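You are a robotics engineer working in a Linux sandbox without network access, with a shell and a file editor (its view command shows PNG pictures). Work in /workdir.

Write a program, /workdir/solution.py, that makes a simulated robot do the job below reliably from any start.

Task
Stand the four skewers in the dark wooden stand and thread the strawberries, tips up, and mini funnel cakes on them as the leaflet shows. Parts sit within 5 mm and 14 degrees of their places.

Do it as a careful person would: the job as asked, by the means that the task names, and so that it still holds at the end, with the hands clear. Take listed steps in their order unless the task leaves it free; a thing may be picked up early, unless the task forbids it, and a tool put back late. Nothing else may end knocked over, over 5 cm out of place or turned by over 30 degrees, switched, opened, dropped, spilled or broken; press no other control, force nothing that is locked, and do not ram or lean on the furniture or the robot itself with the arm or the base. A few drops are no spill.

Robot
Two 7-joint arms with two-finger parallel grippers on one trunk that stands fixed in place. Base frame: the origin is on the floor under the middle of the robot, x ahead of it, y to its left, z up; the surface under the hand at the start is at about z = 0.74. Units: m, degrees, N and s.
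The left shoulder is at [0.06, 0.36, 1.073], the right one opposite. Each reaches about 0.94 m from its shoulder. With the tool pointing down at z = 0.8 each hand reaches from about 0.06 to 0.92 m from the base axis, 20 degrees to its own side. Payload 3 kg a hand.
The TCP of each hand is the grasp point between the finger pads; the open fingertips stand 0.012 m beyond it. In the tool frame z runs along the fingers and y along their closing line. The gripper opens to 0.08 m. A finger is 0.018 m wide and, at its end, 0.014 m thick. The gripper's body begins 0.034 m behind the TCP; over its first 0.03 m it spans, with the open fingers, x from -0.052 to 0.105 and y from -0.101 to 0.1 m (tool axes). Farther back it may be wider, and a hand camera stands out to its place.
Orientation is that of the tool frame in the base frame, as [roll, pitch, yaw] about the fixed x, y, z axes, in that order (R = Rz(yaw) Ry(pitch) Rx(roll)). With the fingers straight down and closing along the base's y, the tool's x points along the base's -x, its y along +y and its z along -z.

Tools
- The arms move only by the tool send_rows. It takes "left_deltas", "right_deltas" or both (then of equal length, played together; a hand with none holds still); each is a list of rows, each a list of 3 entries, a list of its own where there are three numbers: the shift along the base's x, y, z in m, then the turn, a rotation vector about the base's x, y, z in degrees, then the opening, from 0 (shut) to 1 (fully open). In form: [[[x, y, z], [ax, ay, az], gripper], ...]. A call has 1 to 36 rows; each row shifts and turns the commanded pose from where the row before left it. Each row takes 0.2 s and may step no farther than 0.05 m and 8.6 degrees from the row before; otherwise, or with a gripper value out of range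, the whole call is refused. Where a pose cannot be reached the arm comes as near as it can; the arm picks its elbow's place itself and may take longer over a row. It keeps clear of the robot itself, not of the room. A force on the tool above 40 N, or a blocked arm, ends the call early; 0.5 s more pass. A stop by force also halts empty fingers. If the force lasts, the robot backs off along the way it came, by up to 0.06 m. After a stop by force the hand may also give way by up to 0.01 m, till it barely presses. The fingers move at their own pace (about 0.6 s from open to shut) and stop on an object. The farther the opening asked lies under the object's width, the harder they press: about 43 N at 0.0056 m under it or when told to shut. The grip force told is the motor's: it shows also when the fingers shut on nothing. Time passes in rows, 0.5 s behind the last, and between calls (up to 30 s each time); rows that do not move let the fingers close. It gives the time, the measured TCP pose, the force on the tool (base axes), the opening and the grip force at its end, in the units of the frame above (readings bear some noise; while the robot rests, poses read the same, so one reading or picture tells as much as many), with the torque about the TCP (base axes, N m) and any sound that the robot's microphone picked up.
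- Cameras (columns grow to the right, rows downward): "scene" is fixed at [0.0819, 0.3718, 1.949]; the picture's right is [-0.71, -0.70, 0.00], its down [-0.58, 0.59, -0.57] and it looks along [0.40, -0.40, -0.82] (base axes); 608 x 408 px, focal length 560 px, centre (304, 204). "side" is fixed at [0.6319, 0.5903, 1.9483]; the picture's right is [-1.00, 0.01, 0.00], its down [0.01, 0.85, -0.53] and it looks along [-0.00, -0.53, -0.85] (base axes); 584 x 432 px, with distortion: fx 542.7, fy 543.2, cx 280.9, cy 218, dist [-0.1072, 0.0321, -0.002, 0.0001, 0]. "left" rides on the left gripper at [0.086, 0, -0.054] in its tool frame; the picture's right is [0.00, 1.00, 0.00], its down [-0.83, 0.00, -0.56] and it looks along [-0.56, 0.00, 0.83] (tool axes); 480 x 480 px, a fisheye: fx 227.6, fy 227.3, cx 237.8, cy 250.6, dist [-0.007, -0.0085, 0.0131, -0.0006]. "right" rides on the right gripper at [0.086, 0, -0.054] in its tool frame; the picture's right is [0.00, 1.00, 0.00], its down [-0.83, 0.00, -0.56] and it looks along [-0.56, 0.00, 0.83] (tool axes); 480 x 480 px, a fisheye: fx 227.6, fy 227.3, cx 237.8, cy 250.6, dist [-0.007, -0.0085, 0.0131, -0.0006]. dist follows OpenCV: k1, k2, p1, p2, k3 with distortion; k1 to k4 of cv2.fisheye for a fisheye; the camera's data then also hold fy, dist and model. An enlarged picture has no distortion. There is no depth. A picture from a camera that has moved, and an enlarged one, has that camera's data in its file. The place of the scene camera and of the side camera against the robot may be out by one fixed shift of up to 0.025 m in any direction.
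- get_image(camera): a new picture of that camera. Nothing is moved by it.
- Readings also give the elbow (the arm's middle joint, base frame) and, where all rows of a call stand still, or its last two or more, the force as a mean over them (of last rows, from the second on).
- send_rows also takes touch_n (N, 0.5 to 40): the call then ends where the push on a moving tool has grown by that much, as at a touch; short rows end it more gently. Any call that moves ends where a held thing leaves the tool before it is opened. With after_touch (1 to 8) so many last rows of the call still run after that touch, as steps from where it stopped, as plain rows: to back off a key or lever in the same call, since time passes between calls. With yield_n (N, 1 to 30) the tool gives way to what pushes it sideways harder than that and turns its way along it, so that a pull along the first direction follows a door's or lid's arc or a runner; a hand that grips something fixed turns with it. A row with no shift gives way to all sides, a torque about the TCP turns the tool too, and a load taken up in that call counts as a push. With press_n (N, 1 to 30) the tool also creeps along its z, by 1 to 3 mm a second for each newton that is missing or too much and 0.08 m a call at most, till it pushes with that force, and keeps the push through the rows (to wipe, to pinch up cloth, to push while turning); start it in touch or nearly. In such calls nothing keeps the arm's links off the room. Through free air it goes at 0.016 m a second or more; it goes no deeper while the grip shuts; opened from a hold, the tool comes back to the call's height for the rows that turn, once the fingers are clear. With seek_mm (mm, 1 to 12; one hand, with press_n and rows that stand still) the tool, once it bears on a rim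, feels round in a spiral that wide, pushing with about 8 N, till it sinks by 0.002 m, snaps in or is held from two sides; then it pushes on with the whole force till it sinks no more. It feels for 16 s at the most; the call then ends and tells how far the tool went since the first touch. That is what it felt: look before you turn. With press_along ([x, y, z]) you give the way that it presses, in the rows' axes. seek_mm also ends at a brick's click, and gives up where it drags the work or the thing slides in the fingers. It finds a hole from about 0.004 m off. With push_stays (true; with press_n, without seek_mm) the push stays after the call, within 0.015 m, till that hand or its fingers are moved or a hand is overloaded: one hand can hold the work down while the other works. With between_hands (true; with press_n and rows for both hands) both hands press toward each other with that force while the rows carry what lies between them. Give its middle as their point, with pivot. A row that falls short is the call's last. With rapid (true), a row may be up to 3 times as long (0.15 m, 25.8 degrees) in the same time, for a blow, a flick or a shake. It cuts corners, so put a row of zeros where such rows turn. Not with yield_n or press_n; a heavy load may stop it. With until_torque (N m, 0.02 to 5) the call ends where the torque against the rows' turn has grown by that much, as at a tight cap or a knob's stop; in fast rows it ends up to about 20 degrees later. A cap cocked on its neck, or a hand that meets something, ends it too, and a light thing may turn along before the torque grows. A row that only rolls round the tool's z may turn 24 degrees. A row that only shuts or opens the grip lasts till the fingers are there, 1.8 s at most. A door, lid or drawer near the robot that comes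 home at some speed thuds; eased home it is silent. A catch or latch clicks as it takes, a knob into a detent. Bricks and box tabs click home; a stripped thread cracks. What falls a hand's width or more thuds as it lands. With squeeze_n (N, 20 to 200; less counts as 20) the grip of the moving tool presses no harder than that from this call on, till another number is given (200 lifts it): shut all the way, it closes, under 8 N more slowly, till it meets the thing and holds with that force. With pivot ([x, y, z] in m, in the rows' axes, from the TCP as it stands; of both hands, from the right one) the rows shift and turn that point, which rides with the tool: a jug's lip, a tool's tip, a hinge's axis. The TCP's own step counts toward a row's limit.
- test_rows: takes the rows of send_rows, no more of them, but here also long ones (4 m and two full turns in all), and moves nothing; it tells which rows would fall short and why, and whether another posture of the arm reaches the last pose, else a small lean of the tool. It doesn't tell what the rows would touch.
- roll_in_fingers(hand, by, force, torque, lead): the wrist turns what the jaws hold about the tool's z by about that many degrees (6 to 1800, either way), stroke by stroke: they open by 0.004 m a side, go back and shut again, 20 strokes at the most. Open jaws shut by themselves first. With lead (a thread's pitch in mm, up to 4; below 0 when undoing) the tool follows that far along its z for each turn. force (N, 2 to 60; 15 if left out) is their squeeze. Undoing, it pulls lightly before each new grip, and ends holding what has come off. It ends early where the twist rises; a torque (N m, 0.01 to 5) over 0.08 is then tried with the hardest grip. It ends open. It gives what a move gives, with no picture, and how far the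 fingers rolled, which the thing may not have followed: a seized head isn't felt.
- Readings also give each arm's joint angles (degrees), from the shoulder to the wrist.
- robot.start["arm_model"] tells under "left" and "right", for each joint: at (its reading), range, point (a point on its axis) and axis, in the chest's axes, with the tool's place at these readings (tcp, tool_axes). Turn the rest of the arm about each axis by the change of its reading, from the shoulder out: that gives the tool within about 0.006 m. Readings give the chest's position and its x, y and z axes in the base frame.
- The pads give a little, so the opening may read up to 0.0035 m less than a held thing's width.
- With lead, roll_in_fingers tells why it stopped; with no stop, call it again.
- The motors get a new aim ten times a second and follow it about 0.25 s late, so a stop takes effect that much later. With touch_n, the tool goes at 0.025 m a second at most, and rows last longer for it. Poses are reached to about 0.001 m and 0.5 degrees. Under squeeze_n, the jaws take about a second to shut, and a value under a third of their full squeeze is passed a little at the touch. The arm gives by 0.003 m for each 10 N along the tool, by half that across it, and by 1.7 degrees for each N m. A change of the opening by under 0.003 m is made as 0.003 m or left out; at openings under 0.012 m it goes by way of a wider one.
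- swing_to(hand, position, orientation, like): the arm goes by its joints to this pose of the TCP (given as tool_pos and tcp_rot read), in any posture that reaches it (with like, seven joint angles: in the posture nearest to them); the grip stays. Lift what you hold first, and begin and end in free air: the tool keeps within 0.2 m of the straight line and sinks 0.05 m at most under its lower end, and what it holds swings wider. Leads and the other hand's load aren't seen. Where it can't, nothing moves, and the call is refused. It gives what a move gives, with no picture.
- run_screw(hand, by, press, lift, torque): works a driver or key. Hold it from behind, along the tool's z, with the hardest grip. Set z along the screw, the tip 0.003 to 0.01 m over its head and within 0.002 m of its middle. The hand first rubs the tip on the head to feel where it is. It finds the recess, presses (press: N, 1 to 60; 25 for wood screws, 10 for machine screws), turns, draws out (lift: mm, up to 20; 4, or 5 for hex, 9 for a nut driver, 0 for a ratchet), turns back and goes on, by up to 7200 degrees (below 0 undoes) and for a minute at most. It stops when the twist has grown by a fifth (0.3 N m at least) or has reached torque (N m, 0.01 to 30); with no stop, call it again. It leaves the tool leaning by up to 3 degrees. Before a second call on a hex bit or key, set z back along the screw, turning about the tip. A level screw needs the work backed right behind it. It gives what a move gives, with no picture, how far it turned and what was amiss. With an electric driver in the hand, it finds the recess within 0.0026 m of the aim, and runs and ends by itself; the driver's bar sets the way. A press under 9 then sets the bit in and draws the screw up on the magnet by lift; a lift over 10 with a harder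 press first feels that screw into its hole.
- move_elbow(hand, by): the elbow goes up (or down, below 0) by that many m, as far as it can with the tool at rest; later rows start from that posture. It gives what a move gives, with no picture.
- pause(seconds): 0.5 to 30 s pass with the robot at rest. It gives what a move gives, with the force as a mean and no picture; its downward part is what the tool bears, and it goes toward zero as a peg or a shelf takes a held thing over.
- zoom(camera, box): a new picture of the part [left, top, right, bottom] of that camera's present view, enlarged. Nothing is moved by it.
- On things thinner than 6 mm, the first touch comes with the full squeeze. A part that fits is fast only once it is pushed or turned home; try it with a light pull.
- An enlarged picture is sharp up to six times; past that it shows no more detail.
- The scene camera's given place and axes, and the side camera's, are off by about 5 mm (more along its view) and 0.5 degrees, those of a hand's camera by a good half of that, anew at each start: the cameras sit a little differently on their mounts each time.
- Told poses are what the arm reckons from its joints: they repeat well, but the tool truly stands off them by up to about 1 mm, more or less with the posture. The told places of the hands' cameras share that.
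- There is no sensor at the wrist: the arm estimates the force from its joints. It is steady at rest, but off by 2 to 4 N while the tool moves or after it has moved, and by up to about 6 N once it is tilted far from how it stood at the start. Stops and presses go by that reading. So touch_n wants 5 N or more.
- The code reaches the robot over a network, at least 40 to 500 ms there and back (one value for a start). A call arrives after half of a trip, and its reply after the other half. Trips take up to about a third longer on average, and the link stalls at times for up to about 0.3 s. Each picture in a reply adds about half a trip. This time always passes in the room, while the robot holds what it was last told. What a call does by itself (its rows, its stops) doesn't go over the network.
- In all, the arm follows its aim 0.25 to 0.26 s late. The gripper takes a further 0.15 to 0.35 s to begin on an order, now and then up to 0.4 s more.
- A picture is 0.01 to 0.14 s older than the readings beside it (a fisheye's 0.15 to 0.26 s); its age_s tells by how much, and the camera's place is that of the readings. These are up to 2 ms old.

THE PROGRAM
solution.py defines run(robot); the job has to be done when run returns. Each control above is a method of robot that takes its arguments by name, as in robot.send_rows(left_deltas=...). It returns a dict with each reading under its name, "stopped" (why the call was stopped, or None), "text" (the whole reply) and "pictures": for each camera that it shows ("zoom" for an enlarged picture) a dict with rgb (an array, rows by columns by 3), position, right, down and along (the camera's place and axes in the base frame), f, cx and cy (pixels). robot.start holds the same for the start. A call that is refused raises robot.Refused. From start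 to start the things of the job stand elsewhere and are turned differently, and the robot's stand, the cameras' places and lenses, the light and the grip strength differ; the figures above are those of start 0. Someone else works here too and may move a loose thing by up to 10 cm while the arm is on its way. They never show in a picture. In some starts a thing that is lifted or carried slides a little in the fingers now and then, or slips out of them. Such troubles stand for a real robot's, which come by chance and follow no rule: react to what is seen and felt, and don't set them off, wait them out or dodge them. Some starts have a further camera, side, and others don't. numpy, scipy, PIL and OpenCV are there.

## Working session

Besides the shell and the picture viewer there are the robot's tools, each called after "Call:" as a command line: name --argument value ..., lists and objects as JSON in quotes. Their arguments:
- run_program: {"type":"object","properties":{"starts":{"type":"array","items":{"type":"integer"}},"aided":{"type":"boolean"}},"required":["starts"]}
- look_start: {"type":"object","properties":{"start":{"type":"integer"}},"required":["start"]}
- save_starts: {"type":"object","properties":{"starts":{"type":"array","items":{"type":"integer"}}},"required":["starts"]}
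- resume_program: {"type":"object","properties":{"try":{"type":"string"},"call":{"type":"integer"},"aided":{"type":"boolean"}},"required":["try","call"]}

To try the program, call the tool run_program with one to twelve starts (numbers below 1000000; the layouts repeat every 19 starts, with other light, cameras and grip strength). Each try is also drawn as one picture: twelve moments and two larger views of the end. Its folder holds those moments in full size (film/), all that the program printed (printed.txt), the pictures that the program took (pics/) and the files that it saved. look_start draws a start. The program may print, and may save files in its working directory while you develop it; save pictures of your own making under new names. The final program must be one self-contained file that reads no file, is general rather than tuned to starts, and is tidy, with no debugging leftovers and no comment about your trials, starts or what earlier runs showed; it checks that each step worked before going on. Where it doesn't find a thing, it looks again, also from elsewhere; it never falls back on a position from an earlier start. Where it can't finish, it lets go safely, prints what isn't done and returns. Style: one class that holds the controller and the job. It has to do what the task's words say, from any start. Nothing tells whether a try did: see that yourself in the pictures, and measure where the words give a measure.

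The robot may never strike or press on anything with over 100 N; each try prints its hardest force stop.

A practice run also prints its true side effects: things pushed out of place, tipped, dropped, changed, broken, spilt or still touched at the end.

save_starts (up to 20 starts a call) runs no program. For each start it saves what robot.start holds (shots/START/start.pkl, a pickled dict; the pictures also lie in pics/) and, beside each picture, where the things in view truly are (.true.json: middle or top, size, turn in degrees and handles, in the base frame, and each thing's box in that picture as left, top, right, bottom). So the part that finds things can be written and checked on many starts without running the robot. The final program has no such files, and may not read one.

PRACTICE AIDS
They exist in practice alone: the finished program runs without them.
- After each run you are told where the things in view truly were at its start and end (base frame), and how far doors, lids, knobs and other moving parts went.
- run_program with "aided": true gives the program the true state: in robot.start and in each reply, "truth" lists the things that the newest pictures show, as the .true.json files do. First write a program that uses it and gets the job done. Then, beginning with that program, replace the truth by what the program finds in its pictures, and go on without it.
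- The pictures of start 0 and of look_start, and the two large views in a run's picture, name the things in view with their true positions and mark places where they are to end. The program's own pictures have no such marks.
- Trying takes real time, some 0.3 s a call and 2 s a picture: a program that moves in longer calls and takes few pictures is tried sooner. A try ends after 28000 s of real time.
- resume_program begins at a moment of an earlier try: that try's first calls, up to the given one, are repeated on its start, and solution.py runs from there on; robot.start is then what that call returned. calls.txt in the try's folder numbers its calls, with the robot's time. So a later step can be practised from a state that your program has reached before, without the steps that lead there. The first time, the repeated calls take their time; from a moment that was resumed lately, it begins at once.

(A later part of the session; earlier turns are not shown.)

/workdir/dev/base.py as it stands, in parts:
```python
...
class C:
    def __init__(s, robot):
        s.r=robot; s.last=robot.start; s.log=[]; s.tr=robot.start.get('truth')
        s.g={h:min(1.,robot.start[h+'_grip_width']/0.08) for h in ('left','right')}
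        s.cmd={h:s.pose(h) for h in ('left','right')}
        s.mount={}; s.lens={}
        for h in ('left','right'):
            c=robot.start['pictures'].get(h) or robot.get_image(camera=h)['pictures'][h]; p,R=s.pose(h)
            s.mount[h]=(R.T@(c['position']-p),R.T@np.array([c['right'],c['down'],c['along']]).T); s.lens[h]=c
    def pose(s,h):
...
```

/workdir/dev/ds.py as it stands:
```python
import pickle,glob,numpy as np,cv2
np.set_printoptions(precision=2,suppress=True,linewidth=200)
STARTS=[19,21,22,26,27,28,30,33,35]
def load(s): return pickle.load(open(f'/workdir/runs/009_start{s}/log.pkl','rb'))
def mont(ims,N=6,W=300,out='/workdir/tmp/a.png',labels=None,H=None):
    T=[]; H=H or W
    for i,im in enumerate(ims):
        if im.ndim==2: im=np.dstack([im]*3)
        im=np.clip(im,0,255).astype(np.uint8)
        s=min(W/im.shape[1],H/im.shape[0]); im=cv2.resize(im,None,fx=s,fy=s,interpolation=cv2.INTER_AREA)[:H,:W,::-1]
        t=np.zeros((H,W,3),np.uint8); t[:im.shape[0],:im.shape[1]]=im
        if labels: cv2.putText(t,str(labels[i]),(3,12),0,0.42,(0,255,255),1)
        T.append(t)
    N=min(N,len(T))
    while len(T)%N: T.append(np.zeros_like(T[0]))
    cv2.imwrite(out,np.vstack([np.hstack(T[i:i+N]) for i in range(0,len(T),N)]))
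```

View /workdir/tmp/a.png

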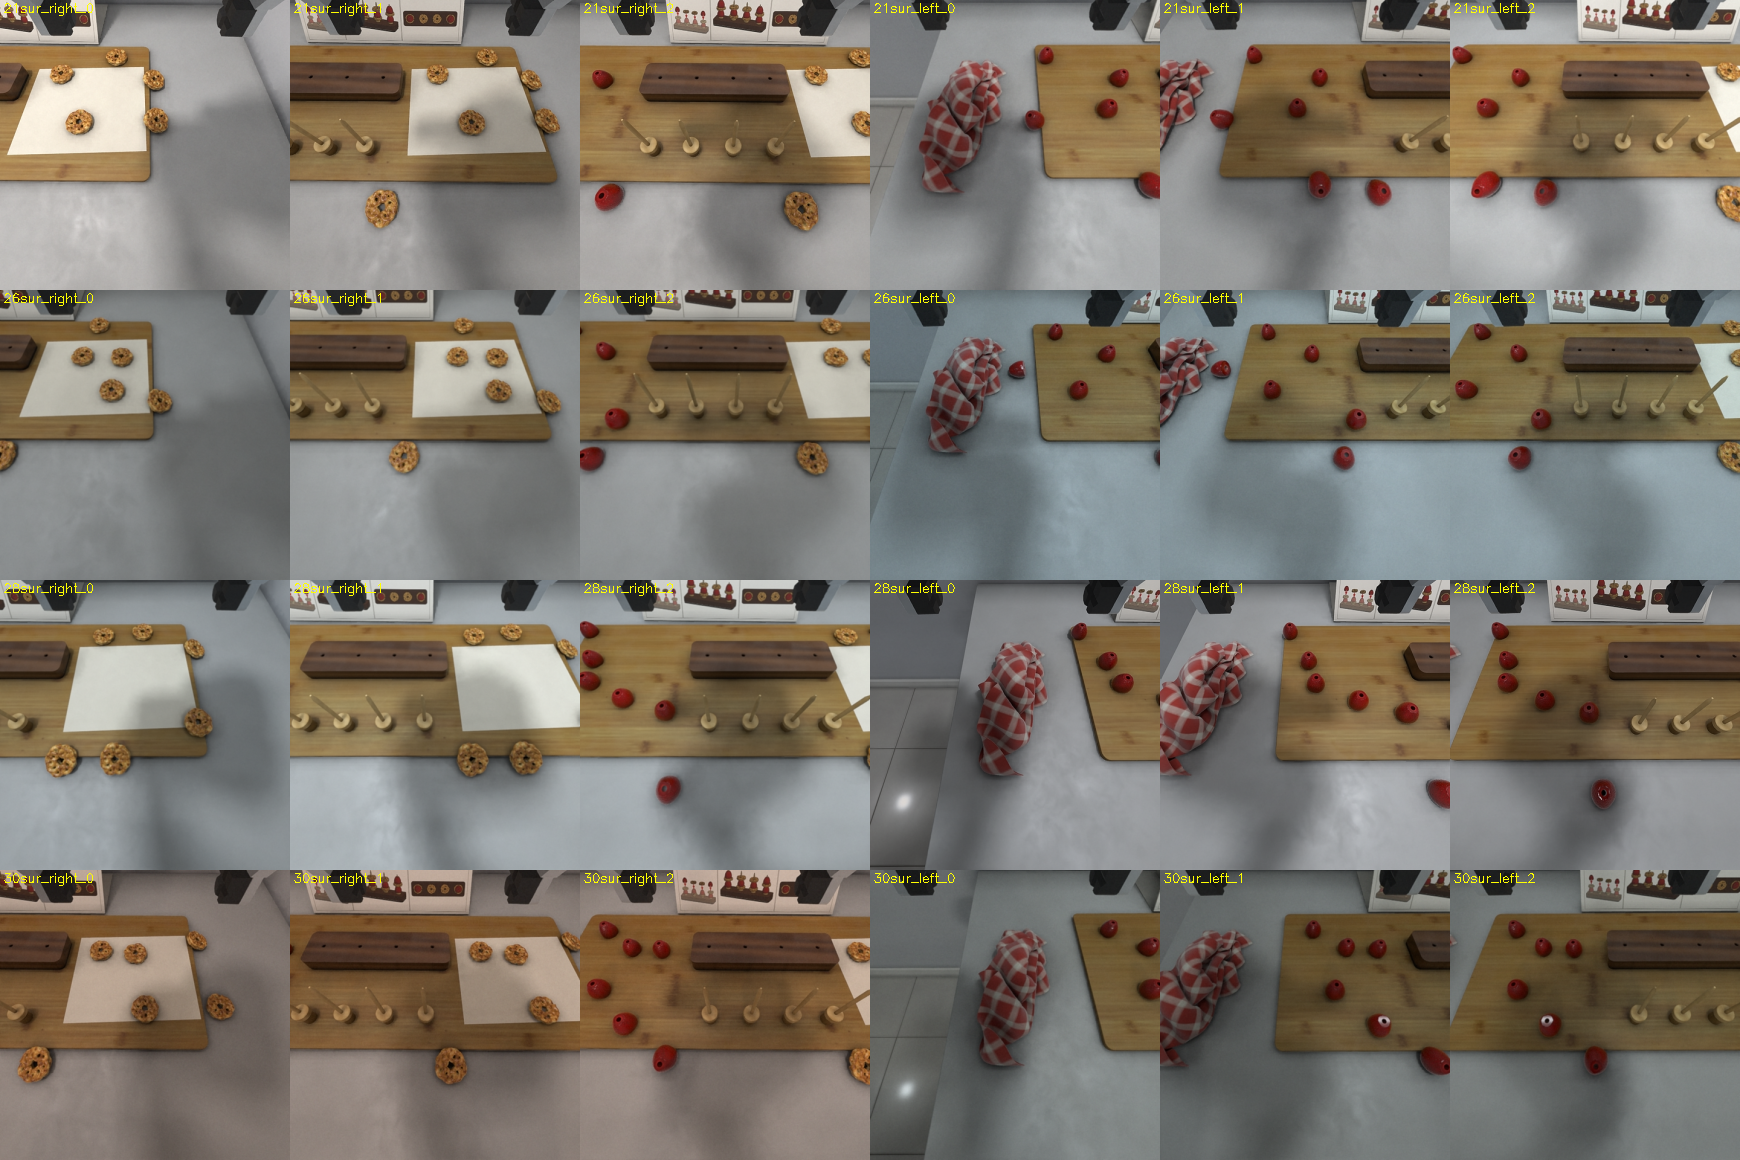

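View /workdir/tmp/b.png

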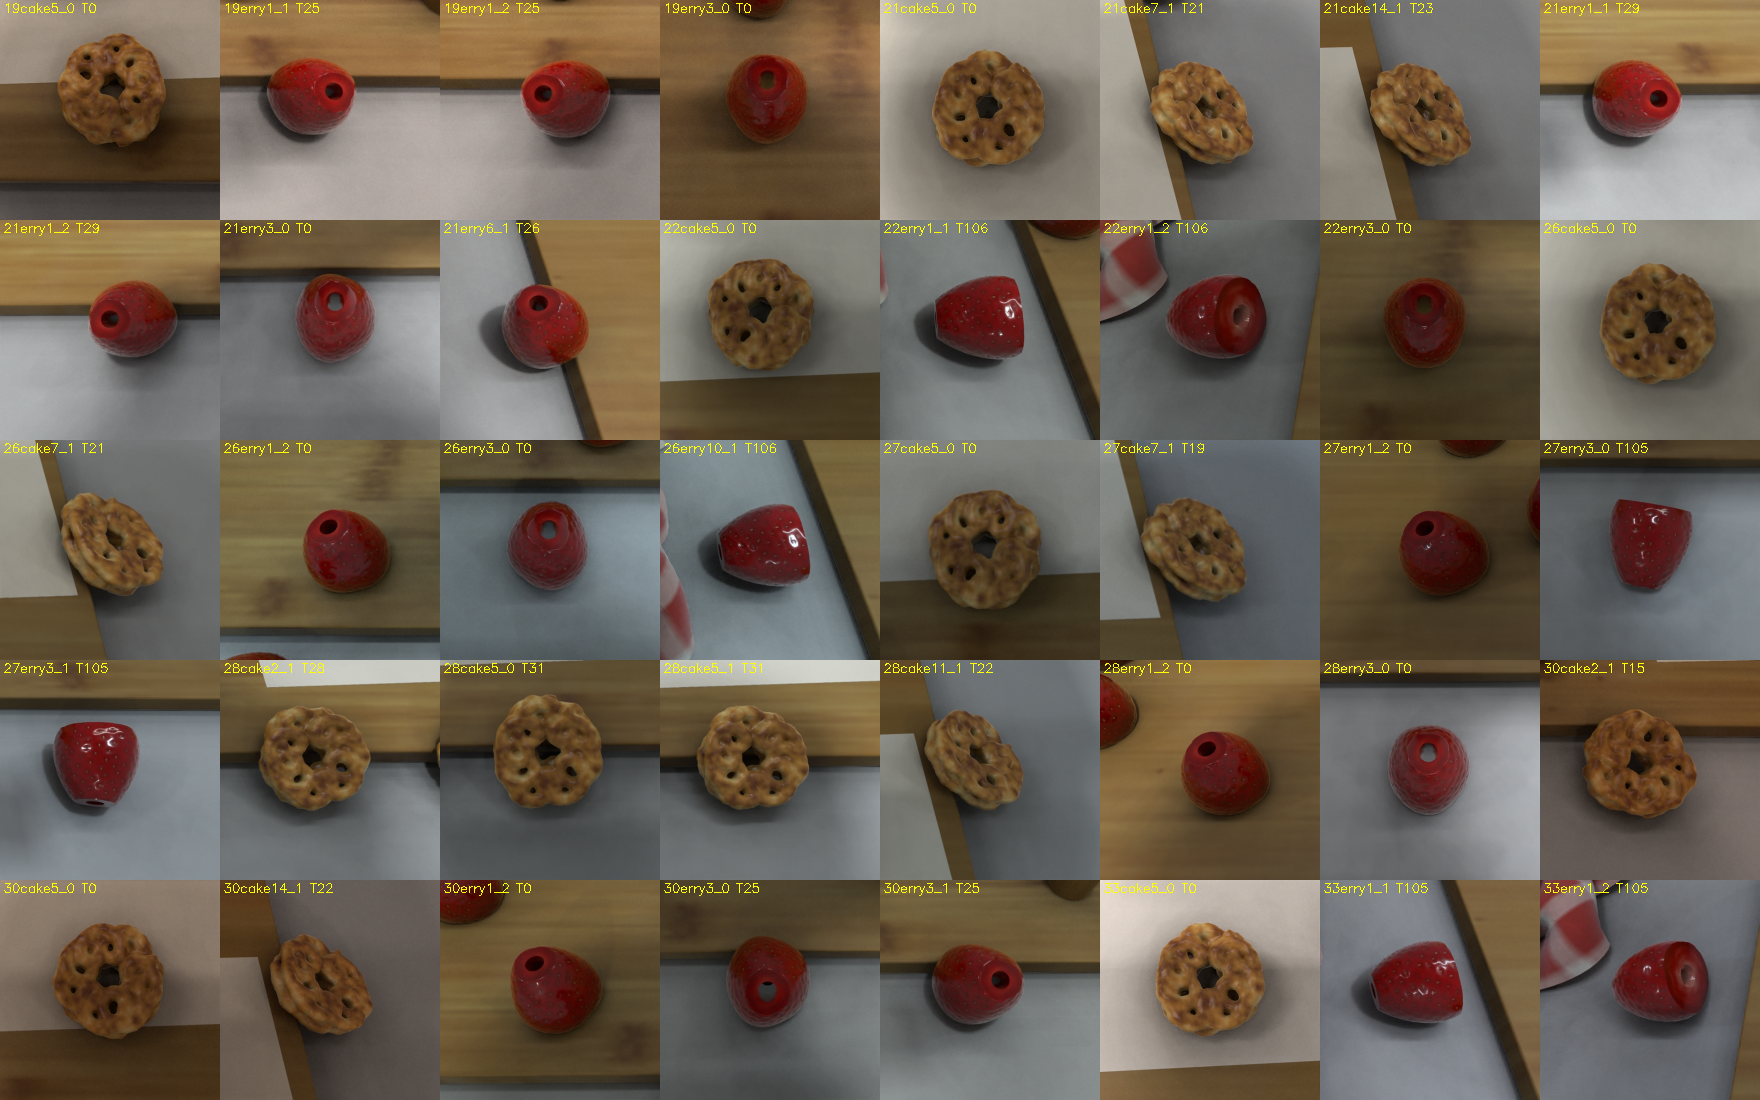

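```bash
cd /workdir; python3 -c "
import sys; sys.path.insert(0,'dev')
from ds import *
ims=[];lab=[]
for s in (21,26,30):
    for p in load(s):
        if p['name'] in('fin_right_0','fin_left_2'): ims.append(p['rgb']); lab.append(str(s)+p['name']+' %s f%d'%(p['rgb'].shape,p['f']))
mont(ims,2,800,labels=lab,H=300)
ims=[];lab=[]
for s in (26,30):
    L=load(s)
    for p in L:
        if p['name'] in('sur_right_1','sur_left_1'):
            im=p['rgb'].astype(np.float32)+4; l=np.log(cv2.GaussianBlur(im,(0,0),0.8)); a=l[...,0]-l[...,1]; b=l[...,1]-l[...,2]
            a-=np.median(a[:150]); b-=np.median(b[:150])
            ims+= [a[::-1,::-1]*300+30,b[::-1,::-1]*250+30]; lab+=['R/G','G/B']
mont(ims,4,400,labels=lab,out='tmp/b.png')
"
```

```text
(no output)
```

View /workdir/tmp/a.png

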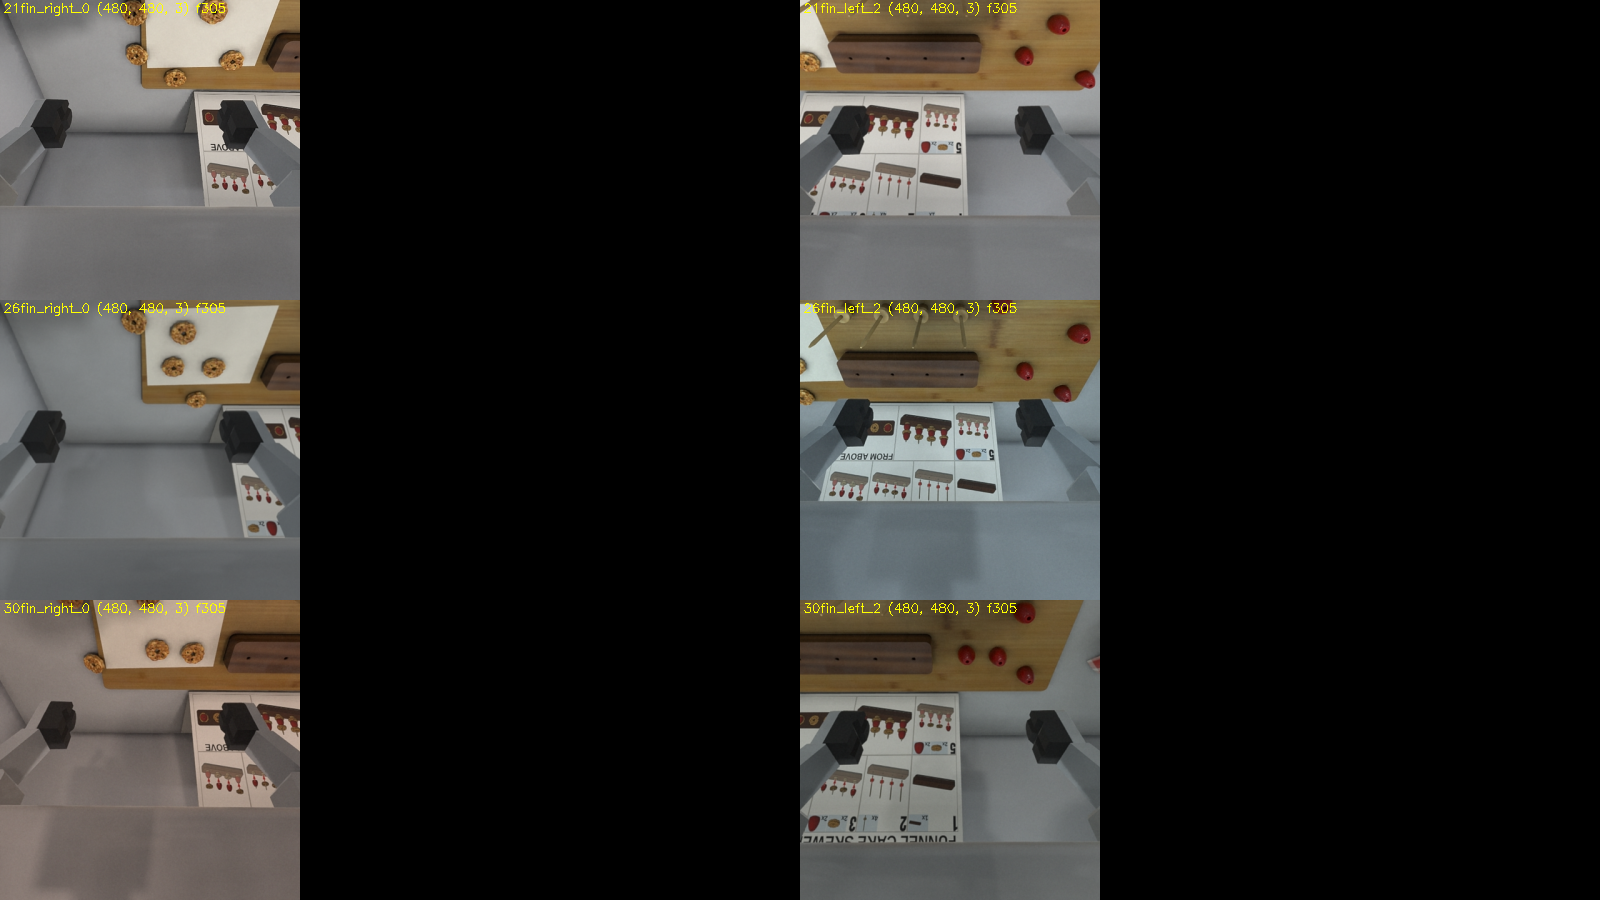

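View /workdir/tmp/b.png

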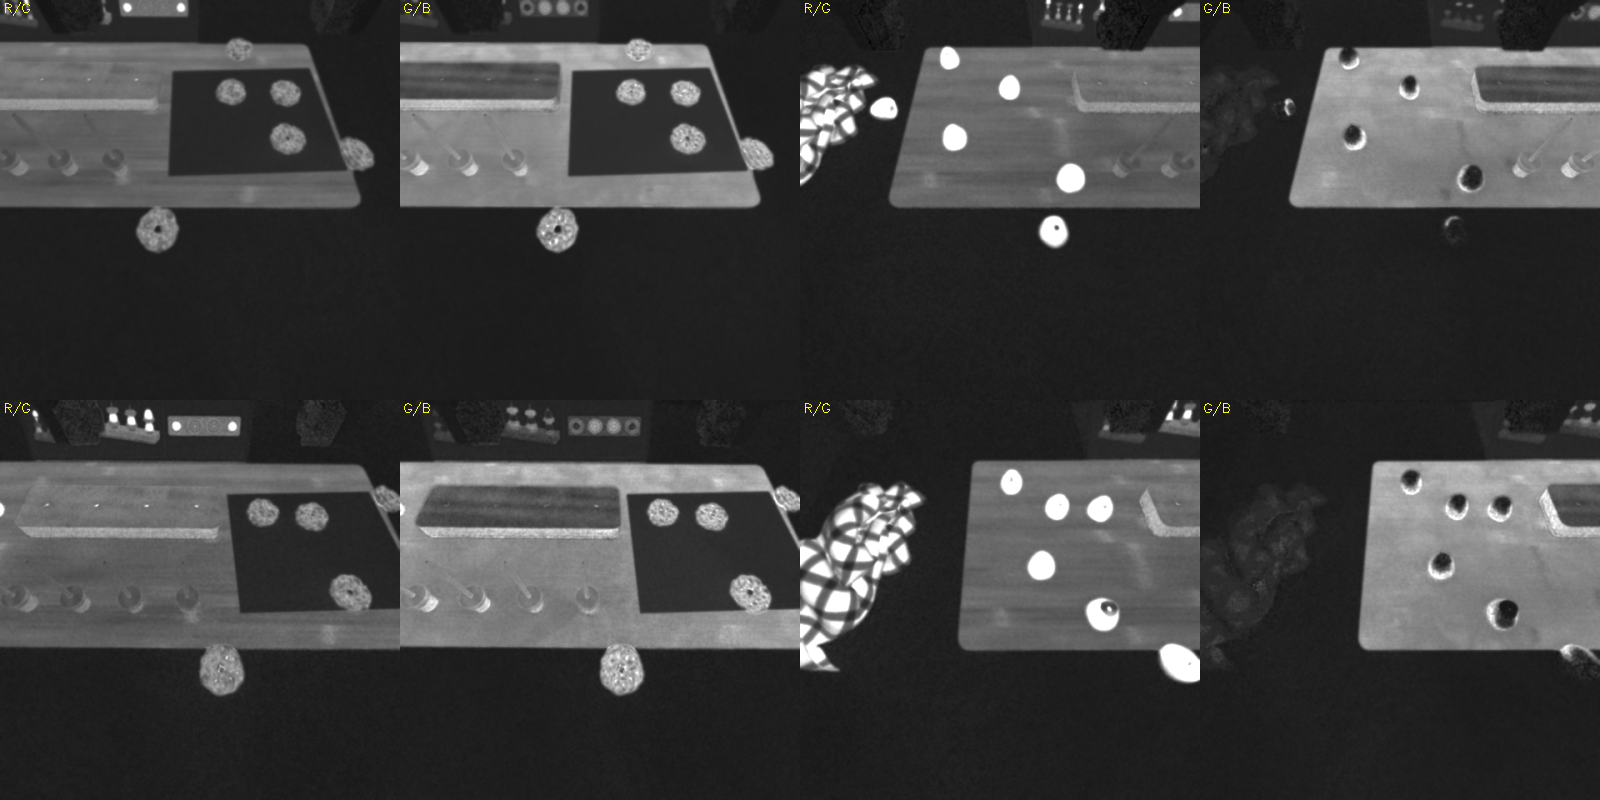

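```bash
cd /workdir; cat > dev/fitlib.py <<'EOF'
import numpy as np, cv2
from types import SimpleNamespace as NS
from scipy.spatial.transform import Rotation
from scipy.ndimage import uniform_filter1d, gaussian_filter1d
MOUNT_POS=np.array([0.0862,0,-0.0545])
_a=np.radians(34.22)
MOUNT_AXES=np.array([[0,1,0],[-np.cos(_a),0,-np.sin(_a)],[-np.sin(_a),0,np.cos(_a)]]).T
def unit(v): v=np.asarray(v,float); return v/(np.linalg.norm(v,axis=-1,keepdims=True)+1e-12)
def turn(v): return Rotation.from_rotvec(v,degrees=True).as_matrix()
def frame(z):
    z=unit(z); x=unit(np.cross([0,1,0] if abs(z[1])<0.9 else [0,0,1],z)); return np.array([x,np.cross(z,x),z]).T
def lathe(profile,n=48):
    a=np.linspace(0,2*np.pi,n,endpoint=False)
    return np.array([[r*np.cos(t),r*np.sin(t),h] for h,r in profile for t in a])*1e-3
def make_view(p,white=(0,0),cal=None):
    l=np.log(cv2.GaussianBlur(p['rgb'].astype(np.float32),(0,0),0.7)+5)
    R=np.array([p['right'],p['down'],p['along']]).T; u,_,vt=np.linalg.svd(R); R=u@vt
    T=R@MOUNT_AXES.T; o=np.array(p['position']); tcp=o-T@MOUNT_POS
    if cal is not None: o=o+T@cal[:3]*1e-3; R=R@turn(cal[3:6])
    img=np.dstack([np.log(np.exp(l).mean(2)),l[...,0]-l[...,1]-white[0],l[...,1]-l[...,2]-white[1]]).astype(np.float32)
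    return NS(img=img,o=o,R=R,f=p['f'],c=np.array([p['cx'],p['cy']])-0.5,tcp=tcp,T=T,rgb=p['rgb'])
def project(v,P):
    d=(P-v.o)@v.R; return d[...,:2]/np.maximum(d[...,2:],1e-3)*v.f+v.c
def outline(v,P,n):
    uv=project(v,P); i=cv2.convexHull(uv.astype(np.float32),returnPoints=False)[:,0]; j=np.roll(i,-1)
    e=uv[j]-uv[i]; L=np.linalg.norm(e,axis=1); s=np.r_[0,np.cumsum(L)]
    q=(np.arange(n)+0.5)/n*s[-1]; k=np.searchsorted(s,q)-1; t=((q-s[k])/L[k])[:,None]
    at=uv[i[k]]+t*e[k]; nr=unit(e[k][:,::-1]*[1,-1]); nr*=np.sign(((at-uv[i].mean(0))*nr).sum(1))[:,None]
    return i[k],j[k],t,at,nr
STEP=0.15
def edges(v,at,nr,px,reach,cue):
    """px: pixels per mm at each sample. returns offset (mm), score"""
    m=int(reach/STEP); pad=14; s=np.arange(-m-pad,m+pad+1)*STEP
    tan=nr[:,::-1]*[1,-1]; prof=0
    for d in (-0.4,0,0.4):
        g=(at[:,None]+(nr[:,None]*s[None,:,None]+tan[:,None]*d)*px[:,None,None]).astype(np.float32)
        prof=prof+cv2.remap(v.img,g[...,0],g[...,1],cv2.INTER_LINEAR,borderMode=cv2.BORDER_REPLICATE)/3
    sig=max(1.0,0.7/(px.mean()*STEP))
    g=-gaussian_filter1d(prof,sig,axis=1,order=1)*sig*2.5
    if cue=='dark': sc=-g[...,0]
    elif cue=='red':
        out=np.roll(uniform_filter1d(prof[...,1],8,axis=1),-8,axis=1)
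        sc=g[...,1]*np.clip((1.0-out)/0.4,0.1,1)
    else:
        mag=np.sqrt((g**2)@np.array([1,1,1.])); out=np.roll(uniform_filter1d(mag,10,axis=1),-9,axis=1)
        sc=np.minimum(mag,0.25)*np.clip(1-out/(mag+1e-3),0,1)
    sc=np.maximum(sc[:,pad:-pad],0); s=s[pad:-pad]
    w=sc*np.exp(-0.5*(s/reach)**2); k=np.clip(w.argmax(1),1,len(s)-2); r=np.arange(len(k))
    a,b,c=w[r,k-1],w[r,k],w[r,k+1]
    off=s[k]+STEP*np.clip(0.5*(a-c)/np.minimum(a-2*b+c,-1e-9),-1,1)
    inside=np.all((at>2)&(at<np.array(v.img.shape[1::-1])-3),axis=1)
    return off,sc[r,k]*inside
def draw(v,parts,flip=True):
    im=v.rgb.copy()
    for P in parts:
        cv2.polylines(im,[(cv2.convexHull(project(v,P).astype(np.float32))*16).astype(np.int32)],True,(0,255,255),1,cv2.LINE_AA,4)
    return im[::-1,::-1] if flip else im
EOF
cat > dev/ba2.py <<'EOF'
import sys; sys.path.insert(0,'/workdir/dev')
from ds import *; from fitlib import *
from scipy.optimize import least_squares
CAL={}
for s in STARTS:
    L=load(s); T=L[0]['all']; S=np.mean([t['centre'] for t in T if 'skewer' in t['name']],0)+[0.14,0,0]; S[2]=0.7845
    H0=S+np.array([[0,d,0] for d in(-.1125,-.0375,.0375,.1125)])
    for h in ('right','left'):
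        ps=[p for p in L if p['name'].startswith('cal_'+h)]; obs=[]
        for p in ps:
            v=make_view(p)
            for j,P in enumerate(H0):
                u,w=project(v,P); r=int(0.012*v.f/((P-v.o)@v.R[:,2]))+2
                if not(r<u<479-r and r<w<479-r): continue
                if unit(v.o-P)[2]<0.68: continue
                g=cv2.GaussianBlur(v.img[...,0],(0,0),r/8)-cv2.GaussianBlur(v.img[...,0],(0,0),r/2); g=g[int(w)-r:int(w)+r,int(u)-r:int(u)+r]
                if g.min()>-0.25: continue
                a,b=np.unravel_index(g.argmin(),g.shape); sh=np.array([b+int(u)-r-u,a+int(w)-r-w])
                ring=P+lathe([(0,3.4)],32); _,_,_,at,nr=outline(v,ring,24); px=np.full(24,v.f/((P-v.o)@v.R[:,2])*1e-3)
                for reach in (2,1):
                    off,sc=edges(v,at+sh,nr,px,reach,'dark'); A=np.c_[nr,np.ones(24)]
                    x=least_squares(lambda x:(A@x-off)*np.minimum(sc/0.2,1),np.zeros(3),loss='cauchy',f_scale=0.2).x; sh=sh+x[:2]*px[0]
                obs.append((v,j,np.array([u,w])+sh,x[2]))
        def res(x):
            out=[]
            for v,j,uv,_ in obs:
                c=NS(o=v.o+v.T@x[:3]*1e-3,R=v.R@turn(x[3:6]),f=v.f,c=v.c); P=H0[j]+(x[6:9]+[x[9]*(j-1.5),0,0])*1e-3
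                out.append((project(c,P)-uv)/v.f*((P-c.o)@c.R[:,2])*1000)
            return np.array(out).ravel()
        r=least_squares(res,np.zeros(10),loss='cauchy',f_scale=0.3); CAL[s,h]=r.x
        print(s,h,len(obs),'cam',r.x[:3],r.x[3:6],'holes',r.x[6:],'mad %.2f'%np.median(abs(r.fun)),'dr %.2f'%np.median([o[3] for o in obs]))
pickle.dump(CAL,open('/workdir/tmp/cal.pkl','wb'))
EOF
python3 dev/ba2.py
```

```text
19 right 32 cam [ 3.2   0.29 -4.61] [-0.14  0.03 -0.22] holes [ 1.83 -1.3   3.02  0.11] mad 0.11 dr -0.26
19 left 11 cam [0.82 1.16 2.64] [-0.02 -0.19 -0.18] holes [-0.43  2.68  2.81 -0.13] mad 0.12 dr -0.31
21 right 32 cam [-1.91 -0.2   0.87] [-0.11  0.35 -0.37] holes [-2.21  0.63  2.71  0.01] mad 0.16 dr -0.18
21 left 11 cam [-0.01  1.7   1.59] [ 0.29  0.1  -0.21] holes [-0.7   2.61  2.25 -0.43] mad 0.06 dr -0.28
22 right 32 cam [ 2.31 -1.64 -2.77] [-0.14 -0.21 -0.16] holes [-0.09  1.83  2.42  0.01] mad 0.15 dr -0.30
22 left 11 cam [-0.89 -3.67  4.85] [-0.02  0.26  0.06] holes [-1.04  2.39  2.43 -0.06] mad 0.08 dr -0.20
26 right 32 cam [-1.3   0.9   6.83] [-0.15  0.18  0.06] holes [-2.5  -1.54  2.96  0.15] mad 0.17 dr -0.25
26 left 11 cam [-1.41  1.51 -1.92] [-0.05 -0.06 -0.16] holes [-0.64  2.93  3.28 -0.18] mad 0.07 dr -0.24
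27 right 32 cam [-0.44 -2.54  3.84] [-0.35 -0.09  0.2 ] holes [-3.51 -0.53  2.14 -0.03] mad 0.21 dr -0.34
27 left 11 cam [-4.39 -1.89 -0.9 ] [ 0.37  0.37 -0.31] holes [-0.67  2.22  3.12 -0.43] mad 0.10 dr -0.18
28 right 32 cam [ 3.62  0.89 -1.51] [0.11 0.01 0.07] holes [-0.88  1.39  3.04  0.06] mad 0.11 dr -0.32
28 left 11 cam [0.59 0.89 3.79] [-0.73 -0.13  0.01] holes [-0.65  2.51  0.98 -0.71] mad 0.09 dr -0.19
30 right 32 cam [ 0.66 -0.83  0.19] [-0.11 -0.1  -0.47] holes [-1.15 -1.88  2.6  -0.12] mad 0.11 dr -0.23
30 left 11 cam [-4.8  -1.06  7.36] [0.34 0.15 0.11] holes [-1.87  2.73  2.81 -0.2 ] mad 0.06 dr -0.21
33 right 32 cam [ 2.22  0.41 -4.85] [0.05 0.12 0.3 ] holes [-2.93  1.75  3.29 -0.  ] mad 0.17 dr -0.27
33 left 11 cam [-0.39 -3.3  -0.85] [ 0.09  0.08 -0.23] holes [-1.58  1.98  3.03 -0.34] mad 0.08 dr -0.28
35 right 32 cam [-0.2  -3.4   5.57] [ 0.1   0.16 -0.05] holes [ 1.03 -0.    2.17 -0.09] mad 0.09 dr -0.28
35 left 11 cam [-3.96 -3.55  3.56] [-0.2   0.31 -0.1 ] holes [-0.74  2.85  2.53 -0.4 ] mad 0.10 dr -0.27
```

```bash
cd /workdir; ls . dev runs shots | head -120; cat dev/base.py
```

```text
.:
dev
pics
runs
shots
solution.py
start0
tmp

dev:
ba1.py
ba2.py
base.py
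ds.py
e2.py
e3.py
e4.py
e5.py
e6.py
e7.py
fitlib.py
mont.py

runs:
002_start0
003_start0
004_start0
005_start0
006_start0
007_start0
008_start3
008_start6
009_start19
009_start21
009_start22
009_start26
009_start27
009_start28
009_start30
009_start33
009_start35

shots:
0
1
10
11
12
13
14
15
16
17
18
2
3
4
5
6
7
8
9
import numpy as np, cv2, pickle, time
from scipy.spatial.transform import Rotation as Rot
np.set_printoptions(precision=4,suppress=True,linewidth=200)
def Rof(rpy): return Rot.from_euler('xyz', rpy, degrees=True).as_matrix()
def rot(ax,a): return Rot.from_euler(ax,a,degrees=True).as_matrix()
DOWN=np.diag([-1.,1,-1])
def ori(yaw=0,tilt=0,roll=0): return rot('z',yaw)@rot('y',-tilt)@rot('x',roll)@DOWN
def fproj(c,d):
    x,y,z=d
    r=np.hypot(x,y)+1e-9; th=np.arctan2(r,z); k=c['dist']
    t=th*(1+k[0]*th**2+k[1]*th**4+k[2]*th**6+k[3]*th**8)
    return np.array([c['cx']+c['f']*t*x/r,c['cy']+c['fy']*t*y/r])
class C:
    def __init__(s, robot):
        s.r=robot; s.last=robot.start; s.log=[]; s.tr=robot.start.get('truth')
        s.g={h:min(1.,robot.start[h+'_grip_width']/0.08) for h in ('left','right')}
        s.cmd={h:s.pose(h) for h in ('left','right')}
        s.mount={}; s.lens={}
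        for h in ('left','right'):
            c=robot.start['pictures'].get(h) or robot.get_image(camera=h)['pictures'][h]; p,R=s.pose(h)
            s.mount[h]=(R.T@(c['position']-p),R.T@np.array([c['right'],c['down'],c['along']]).T); s.lens[h]=c
    def pose(s,h):
        return np.array(s.last[h+'_tool_pos']), Rof(s.last[h+'_tcp_rot'])
    def move(s,h,p=None,R=None,g=None,step=0.04,rest=1,**kw):
        p0,R0=s.cmd[h]
        if R is None: R=R0
        if p is None: p=p0
        if g is not None: s.g[h]=g
        d=np.array(p)-p0; rv=Rot.from_matrix(R@R0.T).as_rotvec(degrees=True)
        n=int(max(1,np.ceil(np.linalg.norm(d)/step),np.ceil(np.linalg.norm(rv)/8)))
        rows=[[list(d/n),list(rv/n),s.g[h]]]*n+[[[0,0,0],[0,0,0],s.g[h]]]*rest
        s.last=s.r.send_rows(**{h+'_deltas':rows},**kw)
        s.cmd[h]=(np.array(p,float),R)
        q,Q=s.pose(h)
        print('%.1f'%s.last['t'],h,np.array(p),'err',(q-p)*1000,np.round(Rot.from_matrix(Q@R.T).as_rotvec(degrees=True),2),'F',s.last[h+'_force'],'w',s.last[h+'_grip_width'],s.last[h+'_grip_force'],(s.last['stopped'] or '')[:70])
        if s.last['stopped'] or np.linalg.norm(q-p)>0.004: s.cmd[h]=s.pose(h)
        x=[l for l in s.last['text'].split('\n') if not l.startswith(('t:','left_','right_','chest','right joints','left joints','stopped'))]
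        if x: print('   ',x)
    def zoom(s,h,P,size,name):
        p,R=s.pose(h); cp=p+R@s.mount[h][0]; cR=R@s.mount[h][1]
        d=cR.T@(np.array(P)-cp); u,v=fproj(s.lens[h],d); half=size/np.linalg.norm(d)*s.lens[h]['f']
        box=[int(max(0,u-half)),int(max(0,v-half)),int(min(480,u+half)),int(min(480,v+half))]
        z=s.r.zoom(camera=h,box=box)
        return s.keep(h,z,'zoom',name,box)
    def look(s,h,name):
        z=s.r.get_image(camera=h)
        return s.keep(h,z,h,name,None)
    def keep(s,h,z,key,name,box):
        p=dict(z['pictures'][key]); p.update(name=name,hand=h,box=box,truth=z.get('truth'),tool={k:s.pose(k) for k in ('left','right')},width={k:s.last[k+'_grip_width'] for k in ('left','right')})
        s.tr=z.get('truth')
        cv2.imwrite(name+'.png',p['rgb'][:,:,::-1]); s.log.append(p)
        return p
    def save(s): pickle.dump(s.log,open('log.pkl','wb'))
    def truth(s,name,near):
        T=[t for t in s.tr if name in t['name']]
        return min(T,key=lambda t:np.linalg.norm(np.array(t['centre'])[:2]-np.array(near)[:2])) if T else None
```

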